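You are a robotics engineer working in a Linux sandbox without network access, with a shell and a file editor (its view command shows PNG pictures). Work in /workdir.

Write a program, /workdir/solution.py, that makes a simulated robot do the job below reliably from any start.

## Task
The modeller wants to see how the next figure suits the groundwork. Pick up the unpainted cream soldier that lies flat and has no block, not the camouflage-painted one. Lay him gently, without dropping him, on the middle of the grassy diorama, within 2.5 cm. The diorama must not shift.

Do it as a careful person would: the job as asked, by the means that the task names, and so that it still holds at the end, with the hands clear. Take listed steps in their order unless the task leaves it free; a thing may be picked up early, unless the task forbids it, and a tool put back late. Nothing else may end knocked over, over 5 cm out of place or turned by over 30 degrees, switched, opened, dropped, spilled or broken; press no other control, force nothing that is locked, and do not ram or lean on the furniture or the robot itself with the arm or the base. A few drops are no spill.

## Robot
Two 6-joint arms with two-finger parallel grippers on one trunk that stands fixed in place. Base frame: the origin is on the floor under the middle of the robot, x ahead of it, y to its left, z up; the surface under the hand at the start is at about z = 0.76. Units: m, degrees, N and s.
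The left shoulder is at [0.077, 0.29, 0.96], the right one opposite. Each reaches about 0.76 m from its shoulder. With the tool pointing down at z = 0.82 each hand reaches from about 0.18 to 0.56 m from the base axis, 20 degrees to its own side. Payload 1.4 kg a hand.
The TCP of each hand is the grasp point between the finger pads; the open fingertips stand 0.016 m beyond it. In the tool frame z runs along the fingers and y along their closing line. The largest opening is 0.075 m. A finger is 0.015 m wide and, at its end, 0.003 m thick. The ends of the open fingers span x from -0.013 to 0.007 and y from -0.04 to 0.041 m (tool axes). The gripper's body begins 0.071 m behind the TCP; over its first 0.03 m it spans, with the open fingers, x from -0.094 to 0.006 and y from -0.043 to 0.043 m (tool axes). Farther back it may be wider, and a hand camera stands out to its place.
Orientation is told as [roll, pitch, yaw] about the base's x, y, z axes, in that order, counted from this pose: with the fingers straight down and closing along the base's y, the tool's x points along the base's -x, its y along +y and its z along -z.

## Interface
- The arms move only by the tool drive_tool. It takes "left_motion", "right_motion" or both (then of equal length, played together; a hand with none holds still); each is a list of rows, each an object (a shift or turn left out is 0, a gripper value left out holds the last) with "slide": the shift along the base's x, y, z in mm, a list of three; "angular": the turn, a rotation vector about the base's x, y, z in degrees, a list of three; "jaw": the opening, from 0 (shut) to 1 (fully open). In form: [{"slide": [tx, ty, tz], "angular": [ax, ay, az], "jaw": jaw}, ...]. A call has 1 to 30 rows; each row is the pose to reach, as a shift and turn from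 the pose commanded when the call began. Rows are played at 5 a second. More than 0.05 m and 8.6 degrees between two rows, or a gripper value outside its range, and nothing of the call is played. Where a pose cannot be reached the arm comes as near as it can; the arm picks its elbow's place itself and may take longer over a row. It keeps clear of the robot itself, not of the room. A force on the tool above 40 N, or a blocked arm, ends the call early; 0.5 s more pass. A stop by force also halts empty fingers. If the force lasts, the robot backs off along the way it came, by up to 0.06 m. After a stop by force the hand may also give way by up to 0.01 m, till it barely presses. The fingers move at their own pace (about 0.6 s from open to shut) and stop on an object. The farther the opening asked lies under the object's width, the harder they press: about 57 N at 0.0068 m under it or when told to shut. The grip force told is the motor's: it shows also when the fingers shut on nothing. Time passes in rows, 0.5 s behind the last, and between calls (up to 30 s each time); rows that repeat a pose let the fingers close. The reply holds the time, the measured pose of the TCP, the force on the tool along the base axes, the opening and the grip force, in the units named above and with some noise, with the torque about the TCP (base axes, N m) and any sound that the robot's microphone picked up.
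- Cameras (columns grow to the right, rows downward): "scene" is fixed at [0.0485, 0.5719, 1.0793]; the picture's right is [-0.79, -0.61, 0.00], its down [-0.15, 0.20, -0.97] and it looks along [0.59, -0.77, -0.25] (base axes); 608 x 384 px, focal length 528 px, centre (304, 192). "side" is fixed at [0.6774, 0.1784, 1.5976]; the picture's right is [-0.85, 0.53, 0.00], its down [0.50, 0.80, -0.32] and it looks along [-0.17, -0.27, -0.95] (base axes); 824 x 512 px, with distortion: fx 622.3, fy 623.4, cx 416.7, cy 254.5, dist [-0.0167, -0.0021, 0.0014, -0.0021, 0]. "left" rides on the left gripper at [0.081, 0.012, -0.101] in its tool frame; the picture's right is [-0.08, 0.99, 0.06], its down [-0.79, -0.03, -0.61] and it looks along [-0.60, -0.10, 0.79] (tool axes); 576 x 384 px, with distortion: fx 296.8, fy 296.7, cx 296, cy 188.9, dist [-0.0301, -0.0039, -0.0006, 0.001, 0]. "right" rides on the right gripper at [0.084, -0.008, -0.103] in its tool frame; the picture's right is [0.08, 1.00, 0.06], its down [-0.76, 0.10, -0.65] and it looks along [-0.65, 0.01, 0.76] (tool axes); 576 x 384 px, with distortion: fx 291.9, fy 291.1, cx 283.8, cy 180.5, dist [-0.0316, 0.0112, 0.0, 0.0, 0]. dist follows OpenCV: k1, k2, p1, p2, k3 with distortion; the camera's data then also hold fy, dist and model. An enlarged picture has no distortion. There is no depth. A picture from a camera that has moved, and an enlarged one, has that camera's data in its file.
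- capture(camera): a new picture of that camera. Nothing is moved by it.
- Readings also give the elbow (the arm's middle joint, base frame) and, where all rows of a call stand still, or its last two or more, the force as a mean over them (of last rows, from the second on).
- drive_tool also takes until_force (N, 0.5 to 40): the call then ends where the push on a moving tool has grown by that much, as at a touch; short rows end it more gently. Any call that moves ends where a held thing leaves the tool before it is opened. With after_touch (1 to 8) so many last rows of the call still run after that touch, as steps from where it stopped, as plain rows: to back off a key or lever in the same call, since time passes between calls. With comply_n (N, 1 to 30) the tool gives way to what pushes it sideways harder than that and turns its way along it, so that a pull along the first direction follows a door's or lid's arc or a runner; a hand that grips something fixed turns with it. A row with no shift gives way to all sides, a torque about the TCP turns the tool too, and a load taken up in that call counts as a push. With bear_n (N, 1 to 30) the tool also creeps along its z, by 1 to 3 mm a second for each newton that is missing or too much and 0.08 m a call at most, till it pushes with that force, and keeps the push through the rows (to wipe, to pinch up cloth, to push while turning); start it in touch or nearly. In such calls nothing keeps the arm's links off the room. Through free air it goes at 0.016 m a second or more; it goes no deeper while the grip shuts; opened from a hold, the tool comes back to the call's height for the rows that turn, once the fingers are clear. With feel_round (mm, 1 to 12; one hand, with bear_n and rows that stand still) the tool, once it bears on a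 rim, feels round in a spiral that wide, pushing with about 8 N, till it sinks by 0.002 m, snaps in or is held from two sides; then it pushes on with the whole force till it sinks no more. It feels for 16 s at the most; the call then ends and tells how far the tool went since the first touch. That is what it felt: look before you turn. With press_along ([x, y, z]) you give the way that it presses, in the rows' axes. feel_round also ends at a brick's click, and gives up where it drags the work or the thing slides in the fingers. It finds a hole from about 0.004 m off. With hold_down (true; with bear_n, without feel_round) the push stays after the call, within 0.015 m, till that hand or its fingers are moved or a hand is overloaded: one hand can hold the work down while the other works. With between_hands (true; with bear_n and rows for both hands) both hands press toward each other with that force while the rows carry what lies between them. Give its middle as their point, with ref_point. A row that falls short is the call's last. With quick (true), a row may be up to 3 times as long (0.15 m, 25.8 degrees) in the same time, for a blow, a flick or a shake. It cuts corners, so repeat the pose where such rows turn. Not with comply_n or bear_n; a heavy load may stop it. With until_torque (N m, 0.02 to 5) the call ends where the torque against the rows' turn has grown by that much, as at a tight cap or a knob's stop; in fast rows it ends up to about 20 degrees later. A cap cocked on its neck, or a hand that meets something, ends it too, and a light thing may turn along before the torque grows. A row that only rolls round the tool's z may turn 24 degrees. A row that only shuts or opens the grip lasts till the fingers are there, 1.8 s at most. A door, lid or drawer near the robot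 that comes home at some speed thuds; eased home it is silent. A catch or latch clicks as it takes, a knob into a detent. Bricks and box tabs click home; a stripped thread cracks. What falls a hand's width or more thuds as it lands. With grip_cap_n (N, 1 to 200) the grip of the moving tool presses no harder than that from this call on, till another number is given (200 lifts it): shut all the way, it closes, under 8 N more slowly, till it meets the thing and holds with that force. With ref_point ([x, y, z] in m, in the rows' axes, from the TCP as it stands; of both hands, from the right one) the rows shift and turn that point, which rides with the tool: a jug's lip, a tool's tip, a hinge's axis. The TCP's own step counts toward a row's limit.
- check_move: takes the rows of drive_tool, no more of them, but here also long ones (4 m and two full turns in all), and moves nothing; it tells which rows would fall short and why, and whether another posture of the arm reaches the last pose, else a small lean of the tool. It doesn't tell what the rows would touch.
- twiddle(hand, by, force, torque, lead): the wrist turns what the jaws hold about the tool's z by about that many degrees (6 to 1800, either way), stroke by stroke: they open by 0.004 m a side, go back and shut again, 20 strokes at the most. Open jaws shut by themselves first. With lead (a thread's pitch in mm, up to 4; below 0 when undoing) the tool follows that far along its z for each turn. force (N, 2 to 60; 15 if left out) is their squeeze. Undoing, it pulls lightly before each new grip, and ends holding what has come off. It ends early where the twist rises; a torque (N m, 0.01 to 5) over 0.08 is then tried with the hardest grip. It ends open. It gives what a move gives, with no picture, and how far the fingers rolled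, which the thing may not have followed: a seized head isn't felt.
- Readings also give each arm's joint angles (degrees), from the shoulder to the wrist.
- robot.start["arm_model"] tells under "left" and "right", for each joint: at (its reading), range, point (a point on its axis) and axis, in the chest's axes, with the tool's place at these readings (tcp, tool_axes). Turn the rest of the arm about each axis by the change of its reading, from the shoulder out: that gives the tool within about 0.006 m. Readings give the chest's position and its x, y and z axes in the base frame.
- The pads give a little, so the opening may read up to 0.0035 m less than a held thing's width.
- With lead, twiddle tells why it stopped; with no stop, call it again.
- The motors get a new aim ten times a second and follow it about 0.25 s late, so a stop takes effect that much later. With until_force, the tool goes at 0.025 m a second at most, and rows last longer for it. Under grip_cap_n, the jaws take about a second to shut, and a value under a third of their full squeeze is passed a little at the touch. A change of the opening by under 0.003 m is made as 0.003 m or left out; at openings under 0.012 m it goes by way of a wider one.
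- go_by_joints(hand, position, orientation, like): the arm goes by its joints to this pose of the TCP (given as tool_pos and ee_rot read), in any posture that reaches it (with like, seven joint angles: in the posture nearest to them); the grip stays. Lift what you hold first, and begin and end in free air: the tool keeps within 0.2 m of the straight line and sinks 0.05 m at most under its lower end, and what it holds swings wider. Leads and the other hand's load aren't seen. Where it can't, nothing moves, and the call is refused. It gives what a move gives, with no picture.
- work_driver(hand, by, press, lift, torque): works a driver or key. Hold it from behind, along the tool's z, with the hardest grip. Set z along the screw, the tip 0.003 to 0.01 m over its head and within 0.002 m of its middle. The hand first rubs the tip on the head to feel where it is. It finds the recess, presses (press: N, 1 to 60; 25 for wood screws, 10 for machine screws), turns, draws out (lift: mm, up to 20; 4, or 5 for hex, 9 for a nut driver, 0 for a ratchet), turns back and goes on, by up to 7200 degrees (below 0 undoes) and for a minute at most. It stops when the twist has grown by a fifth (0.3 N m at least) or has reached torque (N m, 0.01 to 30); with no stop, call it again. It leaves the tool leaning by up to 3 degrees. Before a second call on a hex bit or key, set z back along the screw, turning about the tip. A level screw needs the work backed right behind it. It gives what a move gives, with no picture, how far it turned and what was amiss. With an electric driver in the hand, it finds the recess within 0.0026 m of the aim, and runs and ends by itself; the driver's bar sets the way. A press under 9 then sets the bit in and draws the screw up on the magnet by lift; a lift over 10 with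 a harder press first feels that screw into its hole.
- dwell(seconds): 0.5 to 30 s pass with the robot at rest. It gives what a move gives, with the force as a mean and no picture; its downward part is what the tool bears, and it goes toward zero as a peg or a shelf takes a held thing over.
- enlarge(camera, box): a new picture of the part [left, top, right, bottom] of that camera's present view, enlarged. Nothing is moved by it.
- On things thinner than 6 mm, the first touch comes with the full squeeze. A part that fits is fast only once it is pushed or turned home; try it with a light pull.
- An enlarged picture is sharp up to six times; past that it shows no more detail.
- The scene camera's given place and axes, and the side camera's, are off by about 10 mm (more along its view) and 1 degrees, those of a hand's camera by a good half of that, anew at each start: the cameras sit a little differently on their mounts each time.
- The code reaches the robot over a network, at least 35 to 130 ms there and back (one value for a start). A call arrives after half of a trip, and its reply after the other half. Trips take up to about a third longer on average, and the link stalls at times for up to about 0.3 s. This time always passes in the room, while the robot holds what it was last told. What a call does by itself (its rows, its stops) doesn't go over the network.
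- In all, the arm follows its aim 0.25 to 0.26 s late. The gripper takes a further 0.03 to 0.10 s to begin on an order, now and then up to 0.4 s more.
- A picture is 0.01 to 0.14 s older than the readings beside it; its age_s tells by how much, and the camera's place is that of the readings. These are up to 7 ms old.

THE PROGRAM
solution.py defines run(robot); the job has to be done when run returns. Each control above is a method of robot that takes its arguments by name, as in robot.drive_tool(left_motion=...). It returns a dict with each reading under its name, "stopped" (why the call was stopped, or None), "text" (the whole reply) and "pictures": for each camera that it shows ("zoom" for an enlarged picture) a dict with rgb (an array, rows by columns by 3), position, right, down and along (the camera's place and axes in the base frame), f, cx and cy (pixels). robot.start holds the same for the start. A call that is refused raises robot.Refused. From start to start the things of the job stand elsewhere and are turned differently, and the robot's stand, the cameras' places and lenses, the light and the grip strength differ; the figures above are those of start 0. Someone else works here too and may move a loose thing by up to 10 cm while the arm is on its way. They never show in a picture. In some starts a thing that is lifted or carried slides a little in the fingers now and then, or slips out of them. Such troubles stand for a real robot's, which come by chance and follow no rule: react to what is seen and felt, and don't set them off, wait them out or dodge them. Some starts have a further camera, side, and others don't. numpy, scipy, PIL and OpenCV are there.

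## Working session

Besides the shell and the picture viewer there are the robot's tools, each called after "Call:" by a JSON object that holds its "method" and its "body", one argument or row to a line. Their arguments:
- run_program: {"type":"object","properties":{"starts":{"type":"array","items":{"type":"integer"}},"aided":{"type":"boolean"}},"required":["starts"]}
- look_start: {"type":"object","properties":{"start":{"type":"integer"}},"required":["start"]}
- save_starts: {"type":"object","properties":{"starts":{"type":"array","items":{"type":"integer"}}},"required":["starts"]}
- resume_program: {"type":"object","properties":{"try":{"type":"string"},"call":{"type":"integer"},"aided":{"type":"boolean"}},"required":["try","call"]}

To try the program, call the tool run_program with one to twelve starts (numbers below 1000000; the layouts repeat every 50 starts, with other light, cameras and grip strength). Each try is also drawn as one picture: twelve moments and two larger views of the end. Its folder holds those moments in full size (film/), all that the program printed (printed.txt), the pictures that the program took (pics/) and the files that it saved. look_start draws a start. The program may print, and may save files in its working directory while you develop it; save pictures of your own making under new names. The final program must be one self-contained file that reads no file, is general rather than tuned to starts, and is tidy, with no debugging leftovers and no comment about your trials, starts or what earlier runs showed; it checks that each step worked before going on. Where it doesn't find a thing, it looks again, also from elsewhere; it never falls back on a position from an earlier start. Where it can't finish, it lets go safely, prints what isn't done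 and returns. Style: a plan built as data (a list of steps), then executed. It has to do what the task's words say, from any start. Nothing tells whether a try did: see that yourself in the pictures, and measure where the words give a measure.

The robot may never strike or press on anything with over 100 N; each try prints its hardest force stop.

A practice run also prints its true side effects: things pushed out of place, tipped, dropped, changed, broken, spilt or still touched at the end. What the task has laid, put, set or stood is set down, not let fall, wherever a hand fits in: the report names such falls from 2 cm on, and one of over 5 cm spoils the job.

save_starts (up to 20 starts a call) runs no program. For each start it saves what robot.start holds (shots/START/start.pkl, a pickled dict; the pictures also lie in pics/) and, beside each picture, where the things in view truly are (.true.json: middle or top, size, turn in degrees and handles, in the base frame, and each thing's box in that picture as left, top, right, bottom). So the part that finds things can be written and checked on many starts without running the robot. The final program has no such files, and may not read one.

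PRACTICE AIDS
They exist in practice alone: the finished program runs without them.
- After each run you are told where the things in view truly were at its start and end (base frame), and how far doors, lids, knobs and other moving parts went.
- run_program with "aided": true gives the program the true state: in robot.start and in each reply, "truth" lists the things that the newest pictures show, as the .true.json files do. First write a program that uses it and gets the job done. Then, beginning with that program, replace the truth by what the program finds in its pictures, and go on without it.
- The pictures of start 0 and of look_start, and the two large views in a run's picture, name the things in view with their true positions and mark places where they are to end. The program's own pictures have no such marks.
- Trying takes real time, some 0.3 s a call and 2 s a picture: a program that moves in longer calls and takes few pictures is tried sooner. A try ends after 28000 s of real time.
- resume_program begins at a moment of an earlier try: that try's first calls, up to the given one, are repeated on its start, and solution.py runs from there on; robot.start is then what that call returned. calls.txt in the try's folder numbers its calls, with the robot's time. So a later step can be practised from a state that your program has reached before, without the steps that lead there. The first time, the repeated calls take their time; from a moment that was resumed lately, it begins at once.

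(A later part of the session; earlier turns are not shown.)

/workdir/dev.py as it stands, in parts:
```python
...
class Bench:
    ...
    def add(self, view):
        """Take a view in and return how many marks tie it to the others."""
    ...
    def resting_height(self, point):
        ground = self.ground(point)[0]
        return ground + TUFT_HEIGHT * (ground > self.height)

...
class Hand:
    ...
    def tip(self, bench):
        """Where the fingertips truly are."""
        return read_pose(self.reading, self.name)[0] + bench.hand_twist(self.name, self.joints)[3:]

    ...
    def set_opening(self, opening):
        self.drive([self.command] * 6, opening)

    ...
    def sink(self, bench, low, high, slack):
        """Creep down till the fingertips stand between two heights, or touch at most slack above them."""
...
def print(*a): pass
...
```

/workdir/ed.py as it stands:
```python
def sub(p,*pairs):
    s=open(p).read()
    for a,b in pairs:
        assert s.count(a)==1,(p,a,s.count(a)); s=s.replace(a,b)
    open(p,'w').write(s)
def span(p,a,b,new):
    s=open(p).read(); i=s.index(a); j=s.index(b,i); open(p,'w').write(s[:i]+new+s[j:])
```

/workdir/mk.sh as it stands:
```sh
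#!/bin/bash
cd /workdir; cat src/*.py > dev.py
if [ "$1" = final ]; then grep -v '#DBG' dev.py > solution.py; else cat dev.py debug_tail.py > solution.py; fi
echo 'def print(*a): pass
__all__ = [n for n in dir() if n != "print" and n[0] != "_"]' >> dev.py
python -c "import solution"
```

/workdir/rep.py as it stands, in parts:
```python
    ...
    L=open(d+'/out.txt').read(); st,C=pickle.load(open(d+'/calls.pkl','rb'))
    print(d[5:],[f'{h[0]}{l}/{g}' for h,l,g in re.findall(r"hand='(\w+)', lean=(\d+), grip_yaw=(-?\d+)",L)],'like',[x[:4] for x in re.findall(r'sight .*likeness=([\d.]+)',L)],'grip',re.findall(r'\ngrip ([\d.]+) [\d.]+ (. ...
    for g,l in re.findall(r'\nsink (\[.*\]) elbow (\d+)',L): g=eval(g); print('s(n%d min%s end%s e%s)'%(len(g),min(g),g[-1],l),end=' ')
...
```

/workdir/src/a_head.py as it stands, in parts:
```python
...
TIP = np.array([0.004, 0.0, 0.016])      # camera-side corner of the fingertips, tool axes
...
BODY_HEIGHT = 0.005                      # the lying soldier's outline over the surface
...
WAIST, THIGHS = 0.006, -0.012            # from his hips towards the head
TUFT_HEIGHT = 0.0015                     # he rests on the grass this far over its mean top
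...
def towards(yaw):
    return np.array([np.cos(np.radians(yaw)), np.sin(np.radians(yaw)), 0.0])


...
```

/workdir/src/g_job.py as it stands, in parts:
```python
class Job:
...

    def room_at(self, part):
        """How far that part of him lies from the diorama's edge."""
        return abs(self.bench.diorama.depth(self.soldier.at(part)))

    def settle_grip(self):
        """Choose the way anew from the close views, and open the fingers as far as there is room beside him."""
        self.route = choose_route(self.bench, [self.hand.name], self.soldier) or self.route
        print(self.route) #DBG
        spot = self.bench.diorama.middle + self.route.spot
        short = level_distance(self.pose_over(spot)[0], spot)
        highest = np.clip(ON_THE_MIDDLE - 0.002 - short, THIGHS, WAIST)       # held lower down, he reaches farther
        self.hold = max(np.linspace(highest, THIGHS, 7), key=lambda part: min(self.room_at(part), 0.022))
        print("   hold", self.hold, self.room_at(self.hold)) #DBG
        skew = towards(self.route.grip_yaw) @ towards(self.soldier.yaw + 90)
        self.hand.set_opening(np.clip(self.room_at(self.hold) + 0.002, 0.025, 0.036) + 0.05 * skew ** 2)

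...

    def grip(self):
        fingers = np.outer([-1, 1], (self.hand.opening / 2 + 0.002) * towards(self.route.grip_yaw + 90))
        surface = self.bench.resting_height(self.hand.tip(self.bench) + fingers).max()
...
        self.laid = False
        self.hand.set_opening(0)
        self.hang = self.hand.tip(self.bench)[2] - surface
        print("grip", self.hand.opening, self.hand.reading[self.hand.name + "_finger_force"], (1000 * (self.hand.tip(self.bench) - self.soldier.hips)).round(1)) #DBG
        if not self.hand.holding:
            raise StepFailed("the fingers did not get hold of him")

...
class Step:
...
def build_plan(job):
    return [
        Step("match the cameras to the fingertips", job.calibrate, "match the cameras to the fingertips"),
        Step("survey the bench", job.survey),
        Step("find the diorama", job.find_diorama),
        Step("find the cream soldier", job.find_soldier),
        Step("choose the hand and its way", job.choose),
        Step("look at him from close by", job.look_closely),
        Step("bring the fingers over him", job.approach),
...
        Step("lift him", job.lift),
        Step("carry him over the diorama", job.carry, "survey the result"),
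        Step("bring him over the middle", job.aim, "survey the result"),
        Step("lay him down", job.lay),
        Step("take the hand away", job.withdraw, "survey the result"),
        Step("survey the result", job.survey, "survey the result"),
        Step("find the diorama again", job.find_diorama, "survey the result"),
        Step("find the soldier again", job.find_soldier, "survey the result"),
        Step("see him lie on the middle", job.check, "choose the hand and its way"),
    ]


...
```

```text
truly, at the start (base frame, m): unpainted figurine middle [0.565, -0.093, 0.764], turned -87.0 degrees; grassy diorama middle [0.552, 0.099, 0.767], turned 94.0 degrees; sand decal sheet middle [0.555, -0.187, 0.76], its own corners [[0.488, -0.133, 0.76], [0.489, -0.24, 0.76], [0.626, -0.239, 0.76], [0.625, -0.147, 0.76]], 100% lying open; green decal sheet middle [0.583, -0.199, 0.76], its own corners [[0.508, -0.136, 0.761], [0.509, -0.262, 0.761], [0.658, -0.261, 0.761], [0.658, -0.135, 0.761]], 100% lying open; red round paint brush middle [0.525, 0.3, 0.759], turned 1.0 degrees; blue paper towel middle [0.573, -0.05, 0.76], its own corners [[0.446, 0.225, 0.76], [0.45, -0.327, 0.76], [0.681, -0.325, 0.76], [0.707, 0.227, 0.76]], 100% lying open; blue mop dusting brush middle [0.525, 0.325, 0.761], turned 0.0 degrees; black flat pigment brush middle [0.525, 0.35, 0.76], turned -1.0 degrees; decal water dish middle [0.507, -0.403, 0.77], turned -74.0 degrees; camouflaged figurine middle [0.651, -0.114, 0.791], turned -129.0 degrees; yellow liner brush middle [0.525, 0.375, 0.758], turned 0.0 degrees; green craft mat middle [0.65, -0.023, 0.758], turned -90.0 degrees; mixing cup middle [0.62, -0.386, 0.774], turned -74.0 degrees; tank crew box lid middle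 [0.728, -0.152, 0.869], turned to -0.0 degrees (shut 0.0, open 170.0); water warmer switch middle [0.462, -0.506, 0.778], turned to -7.0 degrees (shut -7.0, open 7.0); right turret hatch middle [0.522, 0.48, 0.825], turned to -0.0 degrees (shut 0.0, open 110.0)
truly, at the end (base frame, m): unpainted figurine middle [0.545, 0.093, 0.779], turned -52.0 degrees; grassy diorama middle [0.552, 0.099, 0.767], turned 94.0 degrees; sand decal sheet middle [0.555, -0.187, 0.76], its own corners [[0.488, -0.133, 0.76], [0.489, -0.24, 0.76], [0.626, -0.239, 0.76], [0.625, -0.147, 0.76]], 100% lying open; blue paper towel middle [0.573, -0.05, 0.76], its own corners [[0.446, 0.225, 0.76], [0.45, -0.327, 0.76], [0.681, -0.325, 0.76], [0.707, 0.227, 0.76]], 100% lying open; green decal sheet middle [0.583, -0.199, 0.76], its own corners [[0.508, -0.136, 0.761], [0.509, -0.262, 0.761], [0.658, -0.261, 0.761], [0.658, -0.135, 0.761]], 100% lying open; red round paint brush middle [0.525, 0.3, 0.759], turned 1.0 degrees; camouflaged figurine middle [0.651, -0.114, 0.791], turned -129.0 degrees; blue mop dusting brush middle [0.525, 0.325, 0.761], turned 0.0 degrees; black flat pigment brush middle [0.525, 0.35, 0.76], turned -1.0 degrees; tank crew box lid middle [0.728, -0.152, 0.869], turned to -0.0 degrees (shut 0.0, open 170.0); decal water dish middle [0.507, -0.403, 0.77], turned -74.0 degrees; yellow liner brush middle [0.525, 0.375, 0.758], turned 0.0 degrees; right turret hatch middle [0.522, 0.48, 0.825], turned to -0.0 degrees (shut 0.0, open 110.0); green craft mat middle [0.65, -0.023, 0.758], turned -90.0 degrees
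truly, parts that move: tank crew box lid turns from 0 (shut) to 170 (open) degrees: -0 at the start, -0 to -0 on the way, -0 at the end; water warmer switch turns from -7 (shut) to 7 (open) degrees: -7 at the start, -7 to -7 on the way, -7 at the end; right turret hatch turns from 0 (shut) to 110 (open) degrees: -0 at the start, -0 to -0 on the way, -0 at the end; tank turret turns from 0 (shut) to 90 (open) degrees: -0 at the start, -0 to -0 on the way, -0 at the end; left turret hatch turns from 0 (shut) to 110 (open) degrees: -0 at the start, -0 to -0 on the way, -0 at the end
The soldier lies 0.6 cm from the middle of the diorama. cpu 34

start 8511: the program ran to its end; ended at 130 s after 66 calls; force stops 0; side effects: none; picture: runs/024_start8511/film.png
truly, at the start (base frame, m): unpainted figurine middle [0.576, -0.162, 0.773], turned -88.0 degrees; grassy diorama middle [0.559, 0.056, 0.776], turned 18.0 degrees; water warmer switch middle [0.465, -0.573, 0.787], turned to -7.0 degrees (shut -7.0, open 7.0); decal water dish middle [0.455, -0.478, 0.778], turned -42.0 degrees; water warmer middle [0.514, -0.599, 0.775], turned -91.0 degrees; square beech plinth middle [0.488, -0.738, 0.776], turned -47.0 degrees; red round paint brush middle [0.543, 0.231, 0.768], turned 0.0 degrees; blue mop dusting brush middle [0.543, 0.256, 0.769], turned -1.0 degrees; black flat pigment brush middle [0.543, 0.281, 0.768], turned -2.0 degrees; mixing cup middle [0.613, -0.455, 0.783], turned -124.0 degrees; blue paper towel middle [0.584, -0.119, 0.768], its own corners [[0.462, 0.158, 0.768], [0.456, -0.394, 0.768], [0.688, -0.396, 0.768], [0.723, 0.155, 0.768]], 100% lying open; yellow liner brush middle [0.573, 0.318, 0.767], turned 8.0 degrees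; wooden stirrer middle [0.66, -0.475, 0.766], turned -79.0 degrees; sanding block middle [0.481, -0.853, 0.78], turned -1.0 degrees; sand decal sheet middle [0.564, -0.256, 0.769], its own corners [[0.498, -0.201, 0.769], [0.497, -0.307, 0.769], [0.634, -0.309, 0.769], [0.635, -0.217, 0.769]], 100% lying open; green decal sheet middle [0.592, -0.268, 0.769], its own corners [[0.518, -0.204, 0.77], [0.517, -0.33, 0.77], [0.666, -0.331, 0.77], [0.667, -0.205, 0.77]], 100% lying open
truly, at the end (base frame, m): unpainted figurine middle [0.561, 0.049, 0.786], turned -57.0 degrees; grassy diorama middle [0.559, 0.056, 0.776], turned 18.0 degrees; blue paper towel middle [0.584, -0.119, 0.768], its own corners [[0.462, 0.158, 0.768], [0.456, -0.394, 0.768], [0.688, -0.396, 0.768], [0.723, 0.155, 0.768]], 100% lying open; sand decal sheet middle [0.564, -0.256, 0.769], its own corners [[0.498, -0.201, 0.769], [0.497, -0.307, 0.769], [0.634, -0.309, 0.769], [0.635, -0.217, 0.769]], 100% lying open; green decal sheet middle [0.592, -0.268, 0.769], its own corners [[0.518, -0.204, 0.77], [0.517, -0.33, 0.77], [0.666, -0.331, 0.77], [0.667, -0.205, 0.77]], 100% lying open; red round paint brush middle [0.543, 0.231, 0.768], turned 0.0 degrees; camouflaged figurine middle [0.661, -0.184, 0.8], turned -130.0 degrees; black flat pigment brush middle [0.543, 0.281, 0.768], turned -2.0 degrees; blue mop dusting brush middle [0.543, 0.256, 0.769], turned -1.0 degrees; green craft mat middle [0.662, -0.093, 0.766], turned -91.0 degrees; tank crew box lid middle [0.738, -0.224, 0.872], turned to -0.0 degrees (shut 0.0, open 170.0); yellow liner brush middle [0.573, 0.318, 0.767], turned 8.0 degrees; rust jar lid middle [0.731, -0.136, 0.805], turned -89.0 degrees
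truly, parts that move: water warmer switch turns from -7 (shut) to 7 (open) degrees: -7 at the start, -7 to -7 on the way, -7 at the end; tank crew box lid turns from 0 (shut) to 170 (open) degrees: -0 at the start, -0 to -0 on the way, -0 at the end; right turret hatch turns from 0 (shut) to 110 (open) degrees: -0 at the start, -0 to -0 on the way, -0 at the end; left turret hatch turns from 0 (shut) to 110 (open) degrees: -0 at the start, -0 to -0 on the way, -0 at the end; tank turret turns from 0 (shut) to 90 (open) degrees: -0 at the start, -0 to -0 on the way, -0 at the end
The soldier lies 0.7 cm from the middle of the diorama. cpu 30

start 8615: the program ran to its end; ended at 133 s after 65 calls; force stops 0; side effects: none; picture: runs/024_start8615/film.png
truly, at the start (base frame, m): unpainted figurine middle [0.606, -0.119, 0.769], turned -85.0 degrees; grassy diorama middle [0.591, 0.067, 0.772], turned -108.0 degrees; sand decal sheet middle [0.598, -0.213, 0.765], its own corners [[0.53, -0.161, 0.765], [0.533, -0.267, 0.765], [0.67, -0.263, 0.765], [0.667, -0.171, 0.765]], 100% lying open; green decal sheet middle [0.626, -0.224, 0.765], its own corners [[0.55, -0.163, 0.766], [0.554, -0.289, 0.766], [0.703, -0.284, 0.766], [0.699, -0.158, 0.766]], 100% lying open; decal water dish middle [0.486, -0.436, 0.775], turned -127.0 degrees; blue paper towel middle [0.612, -0.076, 0.765], its own corners [[0.478, 0.196, 0.765], [0.497, -0.355, 0.765], [0.728, -0.348, 0.765], [0.738, 0.205, 0.765]], 100% lying open; camouflaged figurine middle [0.692, -0.137, 0.796], turned -127.0 degrees; mixing cup middle [0.627, -0.423, 0.78], turned -88.0 degrees; red round paint brush middle [0.555, 0.273, 0.764], turned 3.0 degrees; water warmer switch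 middle [0.513, -0.534, 0.783], turned to -7.0 degrees (shut -7.0, open 7.0); green craft mat middle [0.689, -0.046, 0.763], turned -88.0 degrees; tank crew box lid middle [0.77, -0.173, 0.867], turned to -0.0 degrees (shut 0.0, open 170.0); black flat pigment brush middle [0.549, 0.336, 0.765], turned -8.0 degrees; blue mop dusting brush middle [0.561, 0.298, 0.766], turned 3.0 degrees; tank crew box middle [0.772, -0.174, 0.816], turned -103.0 degrees; rust jar lid middle [0.76, -0.085, 0.801], turned -86.0 degrees
truly, at the end (base frame, m): unpainted figurine middle [0.587, 0.06, 0.784], turned -58.0 degrees; grassy diorama middle [0.591, 0.067, 0.772], turned -108.0 degrees; sand decal sheet middle [0.598, -0.213, 0.765], its own corners [[0.53, -0.161, 0.765], [0.533, -0.267, 0.765], [0.67, -0.263, 0.765], [0.667, -0.171, 0.765]], 100% lying open; blue paper towel middle [0.612, -0.076, 0.765], its own corners [[0.478, 0.196, 0.765], [0.497, -0.355, 0.765], [0.728, -0.348, 0.765], [0.738, 0.205, 0.765]], 100% lying open; green decal sheet middle [0.626, -0.224, 0.765], its own corners [[0.55, -0.163, 0.767], [0.554, -0.289, 0.766], [0.703, -0.284, 0.766], [0.699, -0.158, 0.766]], 100% lying open; red round paint brush middle [0.555, 0.273, 0.764], turned 3.0 degrees; black flat pigment brush middle [0.549, 0.336, 0.765], turned -8.0 degrees; camouflaged figurine middle [0.692, -0.137, 0.796], turned -127.0 degrees; blue mop dusting brush middle [0.561, 0.298, 0.766], turned 3.0 degrees; decal water dish middle [0.486, -0.436, 0.775], turned -127.0 degrees; yellow liner brush middle [0.554, 0.372, 0.764], turned -16.0 degrees
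truly, parts that move: water warmer switch turns from -7 (shut) to 7 (open) degrees: -7 at the start, -7 to -7 on the way, -7 at the end; tank crew box lid turns from 0 (shut) to 170 (open) degrees: -0 at the start, -0 to -0 on the way, -0 at the end; right turret hatch turns from 0 (shut) to 110 (open) degrees: -0 at the start, -0 to -0 on the way, -0 at the end; tank turret turns from 0 (shut) to 90 (open) degrees: -0 at the start, -0 to -0 on the way, -0 at the end; left turret hatch turns from 0 (shut) to 110 (open) degrees: -0 at the start, -0 to -0 on the way, -0 at the end
The soldier lies 0.6 cm from the middle of the diorama. cpu 33

start 8717: the program ran to its end; ended at 133 s after 65 calls; force stops 0; side effects: none; picture: runs/024_start8717/film.png
truly, at the start (base frame, m): unpainted figurine middle [0.568, -0.102, 0.772], turned -88.0 degrees; grassy diorama middle [0.565, 0.096, 0.775], turned 110.0 degrees; sand decal sheet middle [0.556, -0.196, 0.768], its own corners [[0.49, -0.14, 0.768], [0.489, -0.247, 0.768], [0.626, -0.249, 0.768], [0.627, -0.157, 0.768]], 100% lying open; green decal sheet middle [0.584, -0.208, 0.768], its own corners [[0.51, -0.143, 0.769], [0.508, -0.269, 0.769], [0.658, -0.271, 0.769], [0.66, -0.146, 0.769]], 100% lying open; red round paint brush middle [0.537, 0.292, 0.767], turned 0.0 degrees; blue paper towel middle [0.577, -0.059, 0.767], its own corners [[0.456, 0.219, 0.767], [0.448, -0.333, 0.767], [0.679, -0.337, 0.767], [0.717, 0.215, 0.767]], 100% lying open; blue mop dusting brush middle [0.537, 0.317, 0.768], turned -1.0 degrees; black flat pigment brush middle [0.538, 0.342, 0.767], turned -2.0 degrees; decal water dish middle [0.456, -0.417, 0.777], turned -84.0 degrees; camouflaged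 figurine middle [0.653, -0.124, 0.799], turned -130.0 degrees; yellow liner brush middle [0.583, 0.377, 0.766], turned -18.0 degrees; green craft mat middle [0.655, -0.034, 0.765], turned -91.0 degrees; mixing cup middle [0.613, -0.385, 0.782], turned -128.0 degrees; tank crew box lid middle [0.73, -0.164, 0.869], turned to -0.0 degrees (shut 0.0, open 170.0); right turret hatch middle [0.549, 0.48, 0.833], turned to -0.0 degrees (shut 0.0, open 110.0); tank crew box middle [0.731, -0.165, 0.818], turned -105.0 degrees
truly, at the end (base frame, m): unpainted figurine middle [0.562, 0.089, 0.786], turned -51.0 degrees; grassy diorama middle [0.565, 0.096, 0.775], turned 110.0 degrees; sand decal sheet middle [0.556, -0.196, 0.768], its own corners [[0.49, -0.14, 0.768], [0.489, -0.247, 0.768], [0.626, -0.249, 0.768], [0.627, -0.157, 0.768]], 100% lying open; blue paper towel middle [0.577, -0.059, 0.767], its own corners [[0.456, 0.219, 0.767], [0.448, -0.333, 0.767], [0.679, -0.337, 0.767], [0.717, 0.215, 0.767]], 100% lying open; green decal sheet middle [0.584, -0.208, 0.768], its own corners [[0.51, -0.143, 0.769], [0.508, -0.269, 0.769], [0.658, -0.271, 0.769], [0.66, -0.146, 0.769]], 100% lying open; camouflaged figurine middle [0.653, -0.124, 0.799], turned -130.0 degrees; red round paint brush middle [0.537, 0.292, 0.767], turned 0.0 degrees; blue mop dusting brush middle [0.537, 0.317, 0.768], turned -1.0 degrees; black flat pigment brush middle [0.538, 0.342, 0.767], turned -2.0 degrees; decal water dish middle [0.456, -0.417, 0.777], turned -84.0 degrees; tank crew box lid middle [0.73, -0.164, 0.869], turned to -0.0 degrees (shut 0.0, open 170.0); green craft mat middle [0.655, -0.034, 0.765], turned -91.0 degrees; right turret hatch middle [0.549, 0.48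, 0.833], turned to -0.0 degrees (shut 0.0, open 110.0)
truly, parts that move: tank crew box lid turns from 0 (shut) to 170 (open) degrees: -0 at the start, -0 to -0 on the way, -0 at the end; right turret hatch turns from 0 (shut) to 110 (open) degrees: -0 at the start, -0 to -0 on the way, -0 at the end; water warmer switch turns from -7 (shut) to 7 (open) degrees: -7 at the start, -7 to -7 on the way, -7 at the end; tank turret turns from 0 (shut) to 90 (open) degrees: -0 at the start, -0 to -0 on the way, -0 at the end
The soldier lies 0.6 cm from the middle of the diorama. cpu 32

start 8819: the program ran to its end; ended at 141 s after 71 calls; force stops 0; side effects: none; picture: runs/024_start8819/film.png
truly, at the start (base frame, m): unpainted figurine middle [0.587, -0.08, 0.771], turned -83.0 degrees; grassy diorama middle [0.561, 0.107, 0.775], turned -103.0 degrees; red round paint brush middle [0.524, 0.309, 0.766], turned 4.0 degrees; blue mop dusting brush middle [0.498, 0.329, 0.768], turned 7.0 degrees; black flat pigment brush middle [0.52, 0.359, 0.767], turned 3.0 degrees; yellow liner brush middle [0.494, 0.404, 0.766], turned -5.0 degrees; blue paper towel middle [0.592, -0.037, 0.767], its own corners [[0.449, 0.23, 0.767], [0.487, -0.32, 0.767], [0.718, -0.305, 0.767], [0.709, 0.248, 0.767]], 100% lying open; sand decal sheet middle [0.583, -0.175, 0.767], its own corners [[0.513, -0.124, 0.767], [0.52, -0.231, 0.767], [0.657, -0.222, 0.767], [0.651, -0.13, 0.767]], 100% lying open; green craft mat middle [0.668, -0.005, 0.765], turned -86.0 degrees; green decal sheet middle [0.612, -0.184, 0.768], its own corners [[0.533, -0.126, 0.769], [0.542, -0.252, 0.768], [0.691, -0.241, 0.768], [0.682, -0.116, 0.768]], 100% lying open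; right turret hatch middle [0.604, 0.498, 0.832], turned to -0.0 degrees (shut 0.0, open 110.0); dark earth jar lid middle [0.741, 0.045, 0.803], turned -79.0 degrees; softener cap middle [0.768, 0.116, 0.815], turned -83.0 degrees; dark earth pigment jar middle [0.743, 0.046, 0.783], turned -79.0 degrees; camouflaged figurine middle [0.674, -0.095, 0.798], turned -125.0 degrees; decal softener bottle middle [0.768, 0.116, 0.792], turned -83.0 degrees
truly, at the end (base frame, m): unpainted figurine middle [0.561, 0.103, 0.786], turned -51.0 degrees; grassy diorama middle [0.561, 0.107, 0.775], turned -103.0 degrees; sand decal sheet middle [0.583, -0.174, 0.767], its own corners [[0.513, -0.124, 0.767], [0.52, -0.231, 0.767], [0.657, -0.222, 0.767], [0.651, -0.13, 0.767]], 100% lying open; blue paper towel middle [0.592, -0.037, 0.767], its own corners [[0.449, 0.23, 0.767], [0.487, -0.32, 0.767], [0.717, -0.305, 0.767], [0.709, 0.248, 0.767]], 100% lying open; green decal sheet middle [0.612, -0.184, 0.768], its own corners [[0.533, -0.126, 0.769], [0.542, -0.251, 0.768], [0.691, -0.241, 0.768], [0.682, -0.116, 0.768]], 100% lying open; blue mop dusting brush middle [0.498, 0.329, 0.768], turned 7.0 degrees; red round paint brush middle [0.524, 0.309, 0.766], turned 4.0 degrees; camouflaged figurine middle [0.674, -0.095, 0.798], turned -126.0 degrees; decal water dish middle [0.5, -0.397, 0.777], turned -72.0 degrees; black flat pigment brush middle [0.52, 0.359, 0.767], turned 3.0 degrees; yellow liner brush middle [0.494, 0.404, 0.766], turned -5.0 degrees; tank crew box lid middle [0.753, -0.129, 0.885], turned to -0.0 degrees (shut 0.0, open 170.0); green craft mat middle [0.668, -0.005, 0.765], turned -86.0 degrees; mixing cup middle [0.611, -0.389, 0.782],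 turned -70.0 degrees
truly, parts that move: right turret hatch turns from 0 (shut) to 110 (open) degrees: -0 at the start, -0 to -0 on the way, -0 at the end; water warmer switch turns from -7 (shut) to 7 (open) degrees: -7 at the start, -7 to -7 on the way, -7 at the end; tank crew box lid turns from 0 (shut) to 170 (open) degrees: -0 at the start, -0 to -0 on the way, -0 at the end
The soldier lies 0.2 cm from the middle of the diorama. cpu 35

start 8921: the program ran to its end; ended at 150 s after 80 calls; force stops 0; side effects: none; picture: runs/024_start8921/film.png
truly, at the start (base frame, m): unpainted figurine middle [0.559, -0.128, 0.778], turned -90.0 degrees; grassy diorama middle [0.556, 0.047, 0.781], turned 170.0 degrees; sand decal sheet middle [0.543, -0.221, 0.773], its own corners [[0.479, -0.163, 0.773], [0.473, -0.27, 0.773], [0.61, -0.277, 0.773], [0.615, -0.186, 0.773]], 100% lying open; blue paper towel middle [0.569, -0.086, 0.773], its own corners [[0.46, 0.197, 0.773], [0.429, -0.354, 0.773], [0.66, -0.367, 0.773], [0.72, 0.182, 0.773]], 100% lying open; green decal sheet middle [0.57, -0.235, 0.774], its own corners [[0.499, -0.167, 0.775], [0.492, -0.293, 0.775], [0.641, -0.301, 0.774], [0.648, -0.176, 0.774]], 100% lying open; decal water dish middle [0.393, -0.429, 0.783], turned -73.0 degrees; red round paint brush middle [0.544, 0.266, 0.772], turned -3.0 degrees; blue mop dusting brush middle [0.545, 0.291, 0.774], turned -3.0 degrees; black flat pigment brush middle [0.547, 0.316, 0.773], turned -4.0 degrees; yellow liner brush middle [0.548, 0.341, 0.772], turned -3.0 degrees; camouflaged figurine middle [0.643, -0.154, 0.804], turned -133.0 degrees; green craft mat middle [0.648, -0.064, 0.771], turned -93.0 degrees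; mixing cup middle [0.545, -0.435, 0.788], turned -92.0 degrees; tank crew box lid middle [0.717, -0.197, 0.889], turned to -0.0 degrees (shut 0.0, open 170.0); water warmer switch middle [0.429, -0.533, 0.792], turned to -7.0 degrees (shut -7.0, open 7.0)
truly, at the end (base frame, m): unpainted figurine middle [0.554, 0.044, 0.792], turned -56.0 degrees; grassy diorama middle [0.557, 0.048, 0.781], turned 170.0 degrees; sand decal sheet middle [0.543, -0.221, 0.773], its own corners [[0.479, -0.162, 0.773], [0.473, -0.269, 0.773], [0.61, -0.277, 0.773], [0.615, -0.185, 0.773]], 100% lying open; blue paper towel middle [0.569, -0.085, 0.773], its own corners [[0.461, 0.197, 0.773], [0.429, -0.353, 0.773], [0.66, -0.367, 0.773], [0.721, 0.182, 0.773]], 100% lying open; green decal sheet middle [0.57, -0.234, 0.774], its own corners [[0.499, -0.166, 0.775], [0.492, -0.292, 0.775], [0.641, -0.301, 0.774], [0.648, -0.175, 0.774]], 100% lying open; camouflaged figurine middle [0.643, -0.154, 0.804], turned -133.0 degrees; red round paint brush middle [0.544, 0.266, 0.772], turned -3.0 degrees; black flat pigment brush middle [0.547, 0.316, 0.773], turned -4.0 degrees; blue mop dusting brush middle [0.545, 0.291, 0.774], turned -3.0 degrees; decal water dish middle [0.393, -0.429, 0.783], turned -73.0 degrees; tank crew box lid middle [0.717, -0.197, 0.889], turned to -0.0 degrees (shut 0.0, open 170.0); yellow liner brush middle [0.548, 0.341, 0.772], turned -3.0 degrees; green craft mat middle [0.648, -0.064, 0.771], turned -93.0 degrees; tank crew box middle [0.719, -0.198, 0.831], turned -108.0 degrees; rust jar lid middle [0.715, -0.109, 0.809], turned -91.0 degrees
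truly, parts that move: tank crew box lid turns from 0 (shut) to 170 (open) degrees: -0 at the start, -0 to -0 on the way, -0 at the end; water warmer switch turns from -7 (shut) to 7 (open) degrees: -7 at the start, -7 to -7 on the way, -7 at the end; right turret hatch turns from 0 (shut) to 110 (open) degrees: -0 at the start, -0 to -0 on the way, -0 at the end; left turret hatch turns from 0 (shut) to 110 (open) degrees: -0 at the start, -0 to -0 on the way, -0 at the end; tank turret turns from 0 (shut) to 90 (open) degrees: -0 at the start, -0 to -0 on the way, -0 at the end
The soldier lies 0.4 cm from the middle of the diorama. cpu 34

start 9023: the program ran to its end; ended at 133 s after 65 calls; force stops 0; side effects: none; picture: runs/024_start9023/film.png
truly, at the start (base frame, m): unpainted figurine middle [0.578, -0.111, 0.774], turned -84.0 degrees; grassy diorama middle [0.549, 0.093, 0.776], turned -112.0 degrees; red round paint brush middle [0.516, 0.279, 0.768], turned 4.0 degrees; blue mop dusting brush middle [0.515, 0.304, 0.77], turned 4.0 degrees; black flat pigment brush middle [0.513, 0.329, 0.769], turned 3.0 degrees; yellow liner brush middle [0.512, 0.354, 0.767], turned 4.0 degrees; blue paper towel middle [0.583, -0.067, 0.769], its own corners [[0.441, 0.2, 0.769], [0.476, -0.35, 0.769], [0.707, -0.336, 0.769], [0.701, 0.217, 0.769]], 100% lying open; right turret hatch middle [0.571, 0.436, 0.834], turned to -0.0 degrees (shut 0.0, open 110.0); tank turret middle [0.579, 0.45, 0.822], turned to -0.0 degrees (shut 0.0, open 90.0); sand decal sheet middle [0.573, -0.205, 0.769], its own corners [[0.503, -0.155, 0.769], [0.51, -0.261, 0.769], [0.646, -0.253, 0.769], [0.641, -0.161, 0.769]], 100% lying open; model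 tank middle [0.579, 0.45, 0.787], turned -16.0 degrees; left turret hatch middle [0.58, 0.466, 0.834], turned to -0.0 degrees (shut 0.0, open 110.0); green craft mat middle [0.659, -0.036, 0.767], turned -86.0 degrees; rinsing jar middle [0.693, 0.33, 0.8], turned -86.0 degrees; green decal sheet middle [0.601, -0.215, 0.769], its own corners [[0.523, -0.156, 0.77], [0.531, -0.282, 0.77], [0.68, -0.273, 0.77], [0.672, -0.147, 0.77]], 100% lying open; tank barrel middle [0.653, 0.429, 0.822], turned to -0.0 degrees (shut 0.0, open 20.0)
truly, at the end (base frame, m): unpainted figurine middle [0.548, 0.088, 0.788], turned -52.0 degrees; grassy diorama middle [0.549, 0.093, 0.776], turned -112.0 degrees; sand decal sheet middle [0.573, -0.205, 0.769], its own corners [[0.503, -0.154, 0.769], [0.51, -0.261, 0.769], [0.646, -0.253, 0.769], [0.641, -0.161, 0.769]], 100% lying open; blue paper towel middle [0.583, -0.067, 0.769], its own corners [[0.441, 0.2, 0.769], [0.476, -0.35, 0.769], [0.707, -0.336, 0.769], [0.701, 0.217, 0.769]], 100% lying open; green decal sheet middle [0.601, -0.215, 0.769], its own corners [[0.523, -0.156, 0.77], [0.531, -0.282, 0.77], [0.68, -0.272, 0.77], [0.672, -0.147, 0.77]], 100% lying open; red round paint brush middle [0.516, 0.279, 0.768], turned 4.0 degrees; black flat pigment brush middle [0.513, 0.329, 0.769], turned 3.0 degrees; blue mop dusting brush middle [0.515, 0.304, 0.77], turned 4.0 degrees; camouflaged figurine middle [0.664, -0.127, 0.8], turned -126.0 degrees; yellow liner brush middle [0.512, 0.354, 0.767], turned 4.0 degrees; tank crew box lid middle [0.743, -0.16, 0.884], turned to -0.0 degrees (shut 0.0, open 170.0); decal water dish middle [0.484, -0.43, 0.779], turned -93.0 degrees; green craft mat middle [0.659, -0.036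, 0.767], turned -86.0 degrees; right turret hatch middle [0.571, 0.436, 0.834], turned to -0.0 degrees (shut 0.0, open 110.0)
truly, parts that move: right turret hatch turns from 0 (shut) to 110 (open) degrees: -0 at the start, -0 to -0 on the way, -0 at the end; tank turret turns from 0 (shut) to 90 (open) degrees: -0 at the start, -0 to -0 on the way, -0 at the end; left turret hatch turns from 0 (shut) to 110 (open) degrees: -0 at the start, -0 to -0 on the way, -0 at the end; tank barrel turns from 0 (shut) to 20 (open) degrees: -0 at the start, -0 to -0 on the way, -0 at the end; water warmer switch turns from -7 (shut) to 7 (open) degrees: -7 at the start, -7 to -7 on the way, -7 at the end; tank crew box lid turns from 0 (shut) to 170 (open) degrees: -0 at the start, -0 to -0 on the way, -0 at the end
The soldier lies 0.3 cm from the middle of the diorama. cpu 32

start 9127: the program ran to its end; ended at 144 s after 70 calls; force stops 0; side effects: none; picture: runs/024_start9127/film.png
truly, at the start (base frame, m): unpainted figurine middle [0.515, -0.164, 0.765], turned -94.0 degrees; grassy diorama middle [0.514, 0.032, 0.767], turned -65.0 degrees; red round paint brush middle [0.522, 0.231, 0.759], turned -6.0 degrees; blue mop dusting brush middle [0.524, 0.256, 0.761], turned -6.0 degrees; water warmer switch middle [0.363, -0.561, 0.778], turned to -7.0 degrees (shut -7.0, open 7.0); decal water dish middle [0.365, -0.453, 0.77], turned -140.0 degrees; black flat pigment brush middle [0.527, 0.281, 0.76], turned -7.0 degrees; yellow liner brush middle [0.5, 0.315, 0.759], turned 1.0 degrees; water warmer middle [0.409, -0.591, 0.766], turned -96.0 degrees; blue paper towel middle [0.527, -0.122, 0.76], its own corners [[0.434, 0.166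, 0.76], [0.373, -0.382, 0.76], [0.602, -0.408, 0.76], [0.693, 0.137, 0.76]], 100% lying open; mixing cup middle [0.534, -0.461, 0.775], turned -96.0 degrees; green craft mat middle [0.607, -0.104, 0.758], turned -96.0 degrees; rinsing jar middle [0.699, 0.269, 0.791], turned -107.0 degrees; right turret hatch middle [0.625, 0.427, 0.825], turned to -0.0 degrees (shut 0.0, open 110.0); dark earth jar lid middle [0.688, -0.068, 0.796], turned -89.0 degrees; softener cap middle [0.727, -0.003, 0.808], turned -93.0 degrees
truly, at the end (base frame, m): unpainted figurine middle [0.511, 0.025, 0.779], turned -48.0 degrees; grassy diorama middle [0.514, 0.032, 0.767], turned -65.0 degrees; blue paper towel middle [0.527, -0.121, 0.76], its own corners [[0.434, 0.167, 0.76], [0.373, -0.381, 0.76], [0.602, -0.407, 0.76], [0.693, 0.138, 0.76]], 100% lying open; sand decal sheet middle [0.494, -0.255, 0.76], its own corners [[0.433, -0.193, 0.76], [0.421, -0.299, 0.76], [0.558, -0.315, 0.76], [0.568, -0.224, 0.76]], 100% lying open; green decal sheet middle [0.52, -0.269, 0.76], its own corners [[0.453, -0.198, 0.762], [0.439, -0.323, 0.761], [0.587, -0.34, 0.761], [0.602, -0.215, 0.761]], 100% lying open; camouflaged figurine middle [0.597, -0.193, 0.791], turned -134.0 degrees; tank crew box lid middle [0.669, -0.241, 0.866], turned to -0.0 degrees (shut 0.0, open 170.0); red round paint brush middle [0.522, 0.231, 0.759], turned -6.0 degrees; yellow liner brush middle [0.5, 0.315, 0.759], turned 1.0 degrees; green craft mat middle [0.607, -0.104, 0.758], turned -96.0 degrees; black flat pigment brush middle [0.527, 0.281, 0.76], turned -7.0 degrees; blue mop dusting brush middle [0.524, 0.256, 0.761], turned -6.0 degrees; rust jar lid middle [0.672, -0.153, 0.796], turned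 -94.0 degrees; dry mud jar lid middle [0.681, -0.114, 0.796], turned -99.0 degrees; tank crew box middle [0.671, -0.242, 0.813], turned -111.0 degrees; dark earth jar lid middle [0.688, -0.068, 0.796], turned -89.0 degrees
truly, parts that move: water warmer switch turns from -7 (shut) to 7 (open) degrees: -7 at the start, -7 to -7 on the way, -7 at the end; right turret hatch turns from 0 (shut) to 110 (open) degrees: -0 at the start, -0 to -0 on the way, -0 at the end; tank crew box lid turns from 0 (shut) to 170 (open) degrees: -0 at the start, -0 to -0 on the way, -0 at the end
The soldier lies 0.5 cm from the middle of the diorama. cpu 35
```

```bash
cd /workdir && python rep.py 024; sed -n '/-- choose/,/-- take the/p' runs/024_start8113/out.txt | cut -c1-200; grep sink runs/024_start8921/out.txt
```

```text
024_start8000 ['r42/10', 'r42/9'] like ['0.89', '0.83'] grip [('0.0125', '[ 7.9 -1.1  1.7]')] overs 1 s(n18 min-1.9 end-1.9 e53) s(n11 min-2.0 end-2.0 e37) 
024_start8113 ['l42/-29', 'l42/-29'] like ['0.82', '0.82'] grip [('0.0062', '[ 7.4 -2.   0.5]')] overs 1 s(n17 min-0.9 end-0.9 e39) s(n13 min-0.4 end-0.4 e84) 
024_start8205 ['r42/0', 'r42/0'] like ['0.89', '0.87', '0.80'] grip [('0.0122', '[9.4 1.3 2.7]')] overs 1 s(n15 min-0.7 end-0.7 e75) s(n13 min-0.6 end-0.6 e48) 
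024_start8307 ['r39/-0', 'r39/-0'] like ['0.86', '0.86', '0.86'] grip [('0.0131', '[ 5.4 -0.3  2.3]')] overs 1 s(n16 min-0.3 end-0.3 e97) s(n14 min-0.0 end-0.0 e53) 
024_start8409 ['r39/3', 'r42/5'] like ['0.89', '0.87', '0.87'] grip [('0.0124', '[6.8 1.9 3.1]')] overs 1 s(n14 min-0.2 end-0.2 e84) s(n10 min-0.0 end-0.0 e47) 
024_start8511 ['r36/1', 'r36/1'] like ['0.82', '0.83'] grip [('0.0134', '[ 8.  -1.5  2.2]')] overs 1 s(n19 min-1.5 end-1.5 e91) s(n11 min-1.1 end-1.1 e56) 
024_start8615 ['r39/6', 'r42/6'] like ['0.89', '0.87'] grip [('0.013', '[ 5.4 -0.3  1.7]')] overs 1 s(n16 min-0.9 end-0.9 e81) s(n13 min-0.7 end-0.7 e47) 
024_start8717 ['r42/3', 'r42/2'] like ['0.90', '0.87', '0.88'] grip [('0.0118', '[6.  2.1 2.2]')] overs 1 s(n17 min-0.0 end-0.0 e91) s(n10 min-0.6 end-0.6 e49) 
024_start8819 ['r42/7', 'r42/6'] like ['0.86', '0.84', '0.84'] grip [('0.0116', '[9.8 0.2 0.9]')] overs 1 s(n19 min-0.1 end-0.1 e86) s(n14 min-0.4 end-0.4 e48) 
024_start8921 ['r39/0', 'r39/0'] like ['0.88', '0.89', '0.88'] grip [('0.0118', '[10.3  1.   1.2]')] overs 1 s(n22 min-2.5 end-2.5 e90) s(n20 min-0.3 end-0.3 e58) 
024_start9023 ['r39/7', 'r39/7'] like ['0.86', '0.84', '0.84'] grip [('0.014', '[4.5 1.3 1.6]')] overs 1 s(n17 min-1.2 end-1.2 e83) s(n10 min-0.7 end-0.7 e48) 
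024_start9127 ['r28/-4', 'r28/-3'] like ['0.90', '0.89', '0.88'] grip [('0.0122', '[ 8.4 -0.9  2.1]')] overs 1 s(n17 min-0.6 end-0.6 e94) s(n15 min-0.6 end-0.6 e60) 
-- choose the hand and its way
Route(hand='left', lean=42, grip_yaw=-29.936978563586013, spot=array([0., 0., 0.]), lay_yaw=-17.734429214174163)
   moved right 21 [-0.1  0.   1.1] [ -4.4 -14.7  91.7  80.1  76.5 -32.3]
-- look at him from close by
   moved left 29 [-0.5 -1.4  2.3] [37.  61.5 37.4 48.4 92.6  5.6]
   ties left [77, 133, 45, 76] surprise [ 0.4 -0.2  0.4] [3.8 7.8 7.3]
sight Soldier(hips=array([ 0.5906, -0.0836,  0.7575]), yaw=-2.6038830926210417, face=1, size=1.032513317744888, likeness=0.825549873345429) tip [ 0.5371 -0.0407  0.8461]
Route(hand='left', lean=42, grip_yaw=-29.936978563586013, spot=array([0., 0., 0.]), lay_yaw=-17.734429214174163)
   pose short 0.0 lean 42
   hold 0.006 0.08410924039410098
-- bring the fingers over him
   moved left 17 [ 0.8 -0.7  1.2] [37.4 70.5 37.4 25.2 94.1  5. ]
   ties left [39, 77, 13, 50, 109] surprise [ 0.2 -0.   0.4] [ 1.6  2.1 -0.7]
sight Soldier(hips=array([ 0.5916, -0.0831,  0.7574]), yaw=-3.984441487857808, face=1, size=1.0744164368542477, likeness=0.8201272402648407) tip [ 0.5971 -0.083   0.7944]
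-- grip him
sink [33.3, 29.2, 27.4, 23.8, 16.3, 13.2, 10.8, 6.2, 4.6, 2.4, 2.7, 1.8, 1.0, 1.1, 0.2, 0.2, -0.9] elbow 39.9
grip 0.0062 43.0 [ 7.4 -2.   0.5]
-- lift him
   moved left 5 [-1.1  0.9 -3.7] [37.4 71.2 37.3 24.1 94.   4.9]
-- carry him over the diorama
   pose short 0.0 lean 42
   moved left 26 [-1.3 -0.3 -2.7] [17.4 45.  79.8 23.  88.8 -0.7]
   ties left [21, 16, 59] surprise [ 0.1 -0.1 -0.3] [ 1.6 -7.5  2.8]
-- bring him over the middle
   pose short 0.0 lean 42
   moved left 16 [-1.4  0.4  0. ] [16.6 46.7 84.   3.  88.4 -0.8]
   ties left [12, 23, 60] surprise [ 0.1 -0.2 -0.3] [ 0.5 -4.8  0.5]
   pose short 0.0 lean 42
over [-0.3 -0.8 -1.2] 0.0062
   pose short 0.0 lean 42
-- lay him down
sink [20.7, 16.2, 12.8, 8.1, 5.4, 5.3, 4.1, 3.0, 3.0, 1.6, 1.7, 0.7, -0.4] elbow 84.8
-- take the hand away
sink [35.2, 34.5, 33.6, 32.8, 29.9, 23.9, 18.6, 14.6, 8.3, 5.9, 4.4, 4.7, 4.0, 3.5, 3.5, 2.6, 1.0, 1.2, 1.5, 0.4, 0.2, -2.5] elbow 90.8
sink [23.1, 19.6, 17.4, 12.2, 7.4, 4.1, 4.2, 3.9, 3.9, 1.4, 1.6, 1.7, 1.7, 0.5, 0.1, 0.2, 0.1, 0.1, 0.1, -0.3] elbow 58.3
```

View /workdir/runs/024_start8113/film.png

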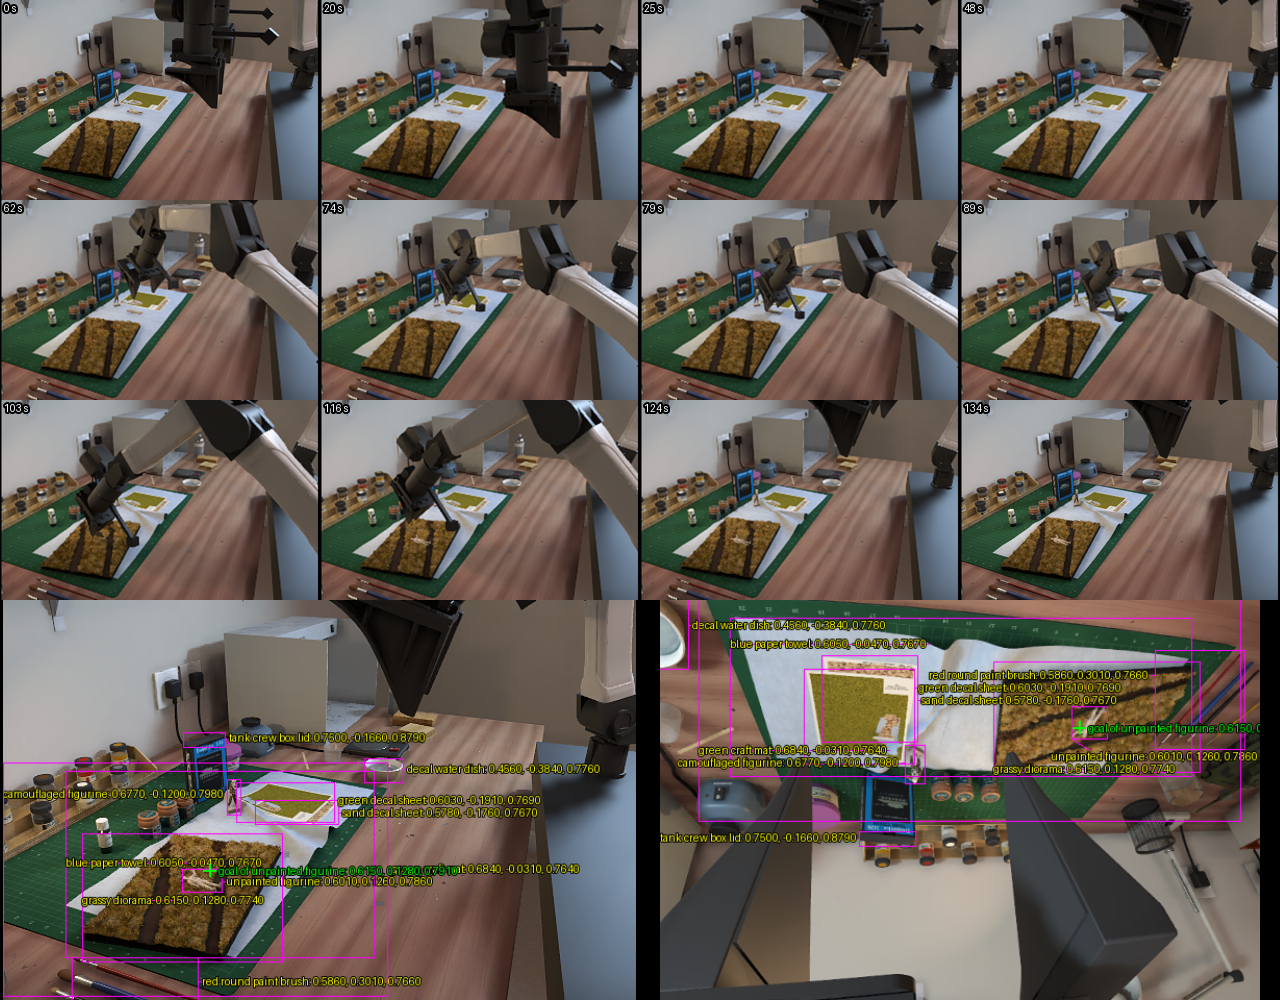

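```bash
cd /workdir && cp -r src src_024 && python - <<'E'
from ed import *
span('src/g_job.py','    def grip(self):','        self.hang = self.hand.tip','''    def surface(self):
        """The higher of the surfaces under the two fingers."""
        fingers = np.outer([-1, 1], (self.hand.opening / 2 + 0.002) * towards(self.route.grip_yaw + 90))
        return self.bench.resting_height(self.hand.tip(self.bench) + fingers).max()

    def flank(self):
        """Close most of the way well above the towel, so that the fingers cannot drag it far."""
        self.hand.sink(self.bench, *np.add(self.surface(), FLANK_HEIGHTS), slack=0)
        self.laid = False
        self.hand.set_opening(0.019 + 0.025 * self.skew() ** 2)
        print("flank", self.hand.opening, (1000 * (self.hand.tip(self.bench) - self.soldier.hips)).round(1)) #DBG

    def grip(self):
        surface = self.surface()
        self.hand.sink(self.bench, *np.add(surface, GRIP_HEIGHTS), slack=0.003)
        self.hand.set_opening(0)
''')
sub('src/g_job.py',
('''        skew = towards(self.route.grip_yaw) @ towards(self.soldier.yaw + 90)
''',''),('0.05 * skew ** 2','0.05 * self.skew() ** 2'),
('''    def room_at(self, part):''','''    def skew(self):
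        """The sine of the angle between him and the fingers' faces."""
        return towards(self.route.grip_yaw) @ towards(self.soldier.yaw + 90)

    def room_at(self, part):'''),
('''        Step("grip him", job.grip),''','''        Step("bring the fingers down beside him", job.flank),
        Step("grip him", job.grip),'''))
sub('src/a_head.py',("GRIP_HEIGHTS = (0.001, 0.0037)           # TIP over the surface: higher, he rolls; lower, the fingers drag the towel\n",
"FLANK_HEIGHTS = (0.004, 0.008)           # TIP over the surface while the fingers close in on him\n"
"GRIP_HEIGHTS = (0.001, 0.0037)           # and while they grip: higher, he rolls; lower, they pinch the towel\n"))
E
grep -n "lengthwise" src/*.py; ./mk.sh
```

```text
src/e_route.py:46:    lengthwise = [(about + skew, 40 + abs(skew)) for about in (-90, 90) for skew in (-10, 0, 10)]
src/e_route.py:47:    turns, awkward = np.array(across + lengthwise).T
```

```bash
cd /workdir && python - <<'E'
from ed import *
span('src/g_job.py','    def skew(self):','    def room_at','''    def open_round_him(self, opening):
        """Open this far, and as much farther as he needs if he lies askew to the fingers."""
        skew = towards(self.route.grip_yaw) @ towards(self.soldier.yaw + 90)
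        self.hand.set_opening(opening + 0.05 * abs(skew) ** 2.5)

''')
sub('src/g_job.py',('self.hand.set_opening(0.019 + 0.025 * self.skew() ** 2)','self.open_round_him(0.019)'),
('self.hand.set_opening(np.clip(self.room_at(self.hold) + 0.002, 0.025, 0.036) + 0.05 * self.skew() ** 2)','self.open_round_him(np.clip(self.room_at(self.hold) + 0.002, 0.025, 0.036))'))
sub('rep.py',("'overs',","'flank',re.findall(r'\\nflank ([\\d.]+) (.*)',L),'overs',"))
E
./mk.sh
```

```text
(no output)
```

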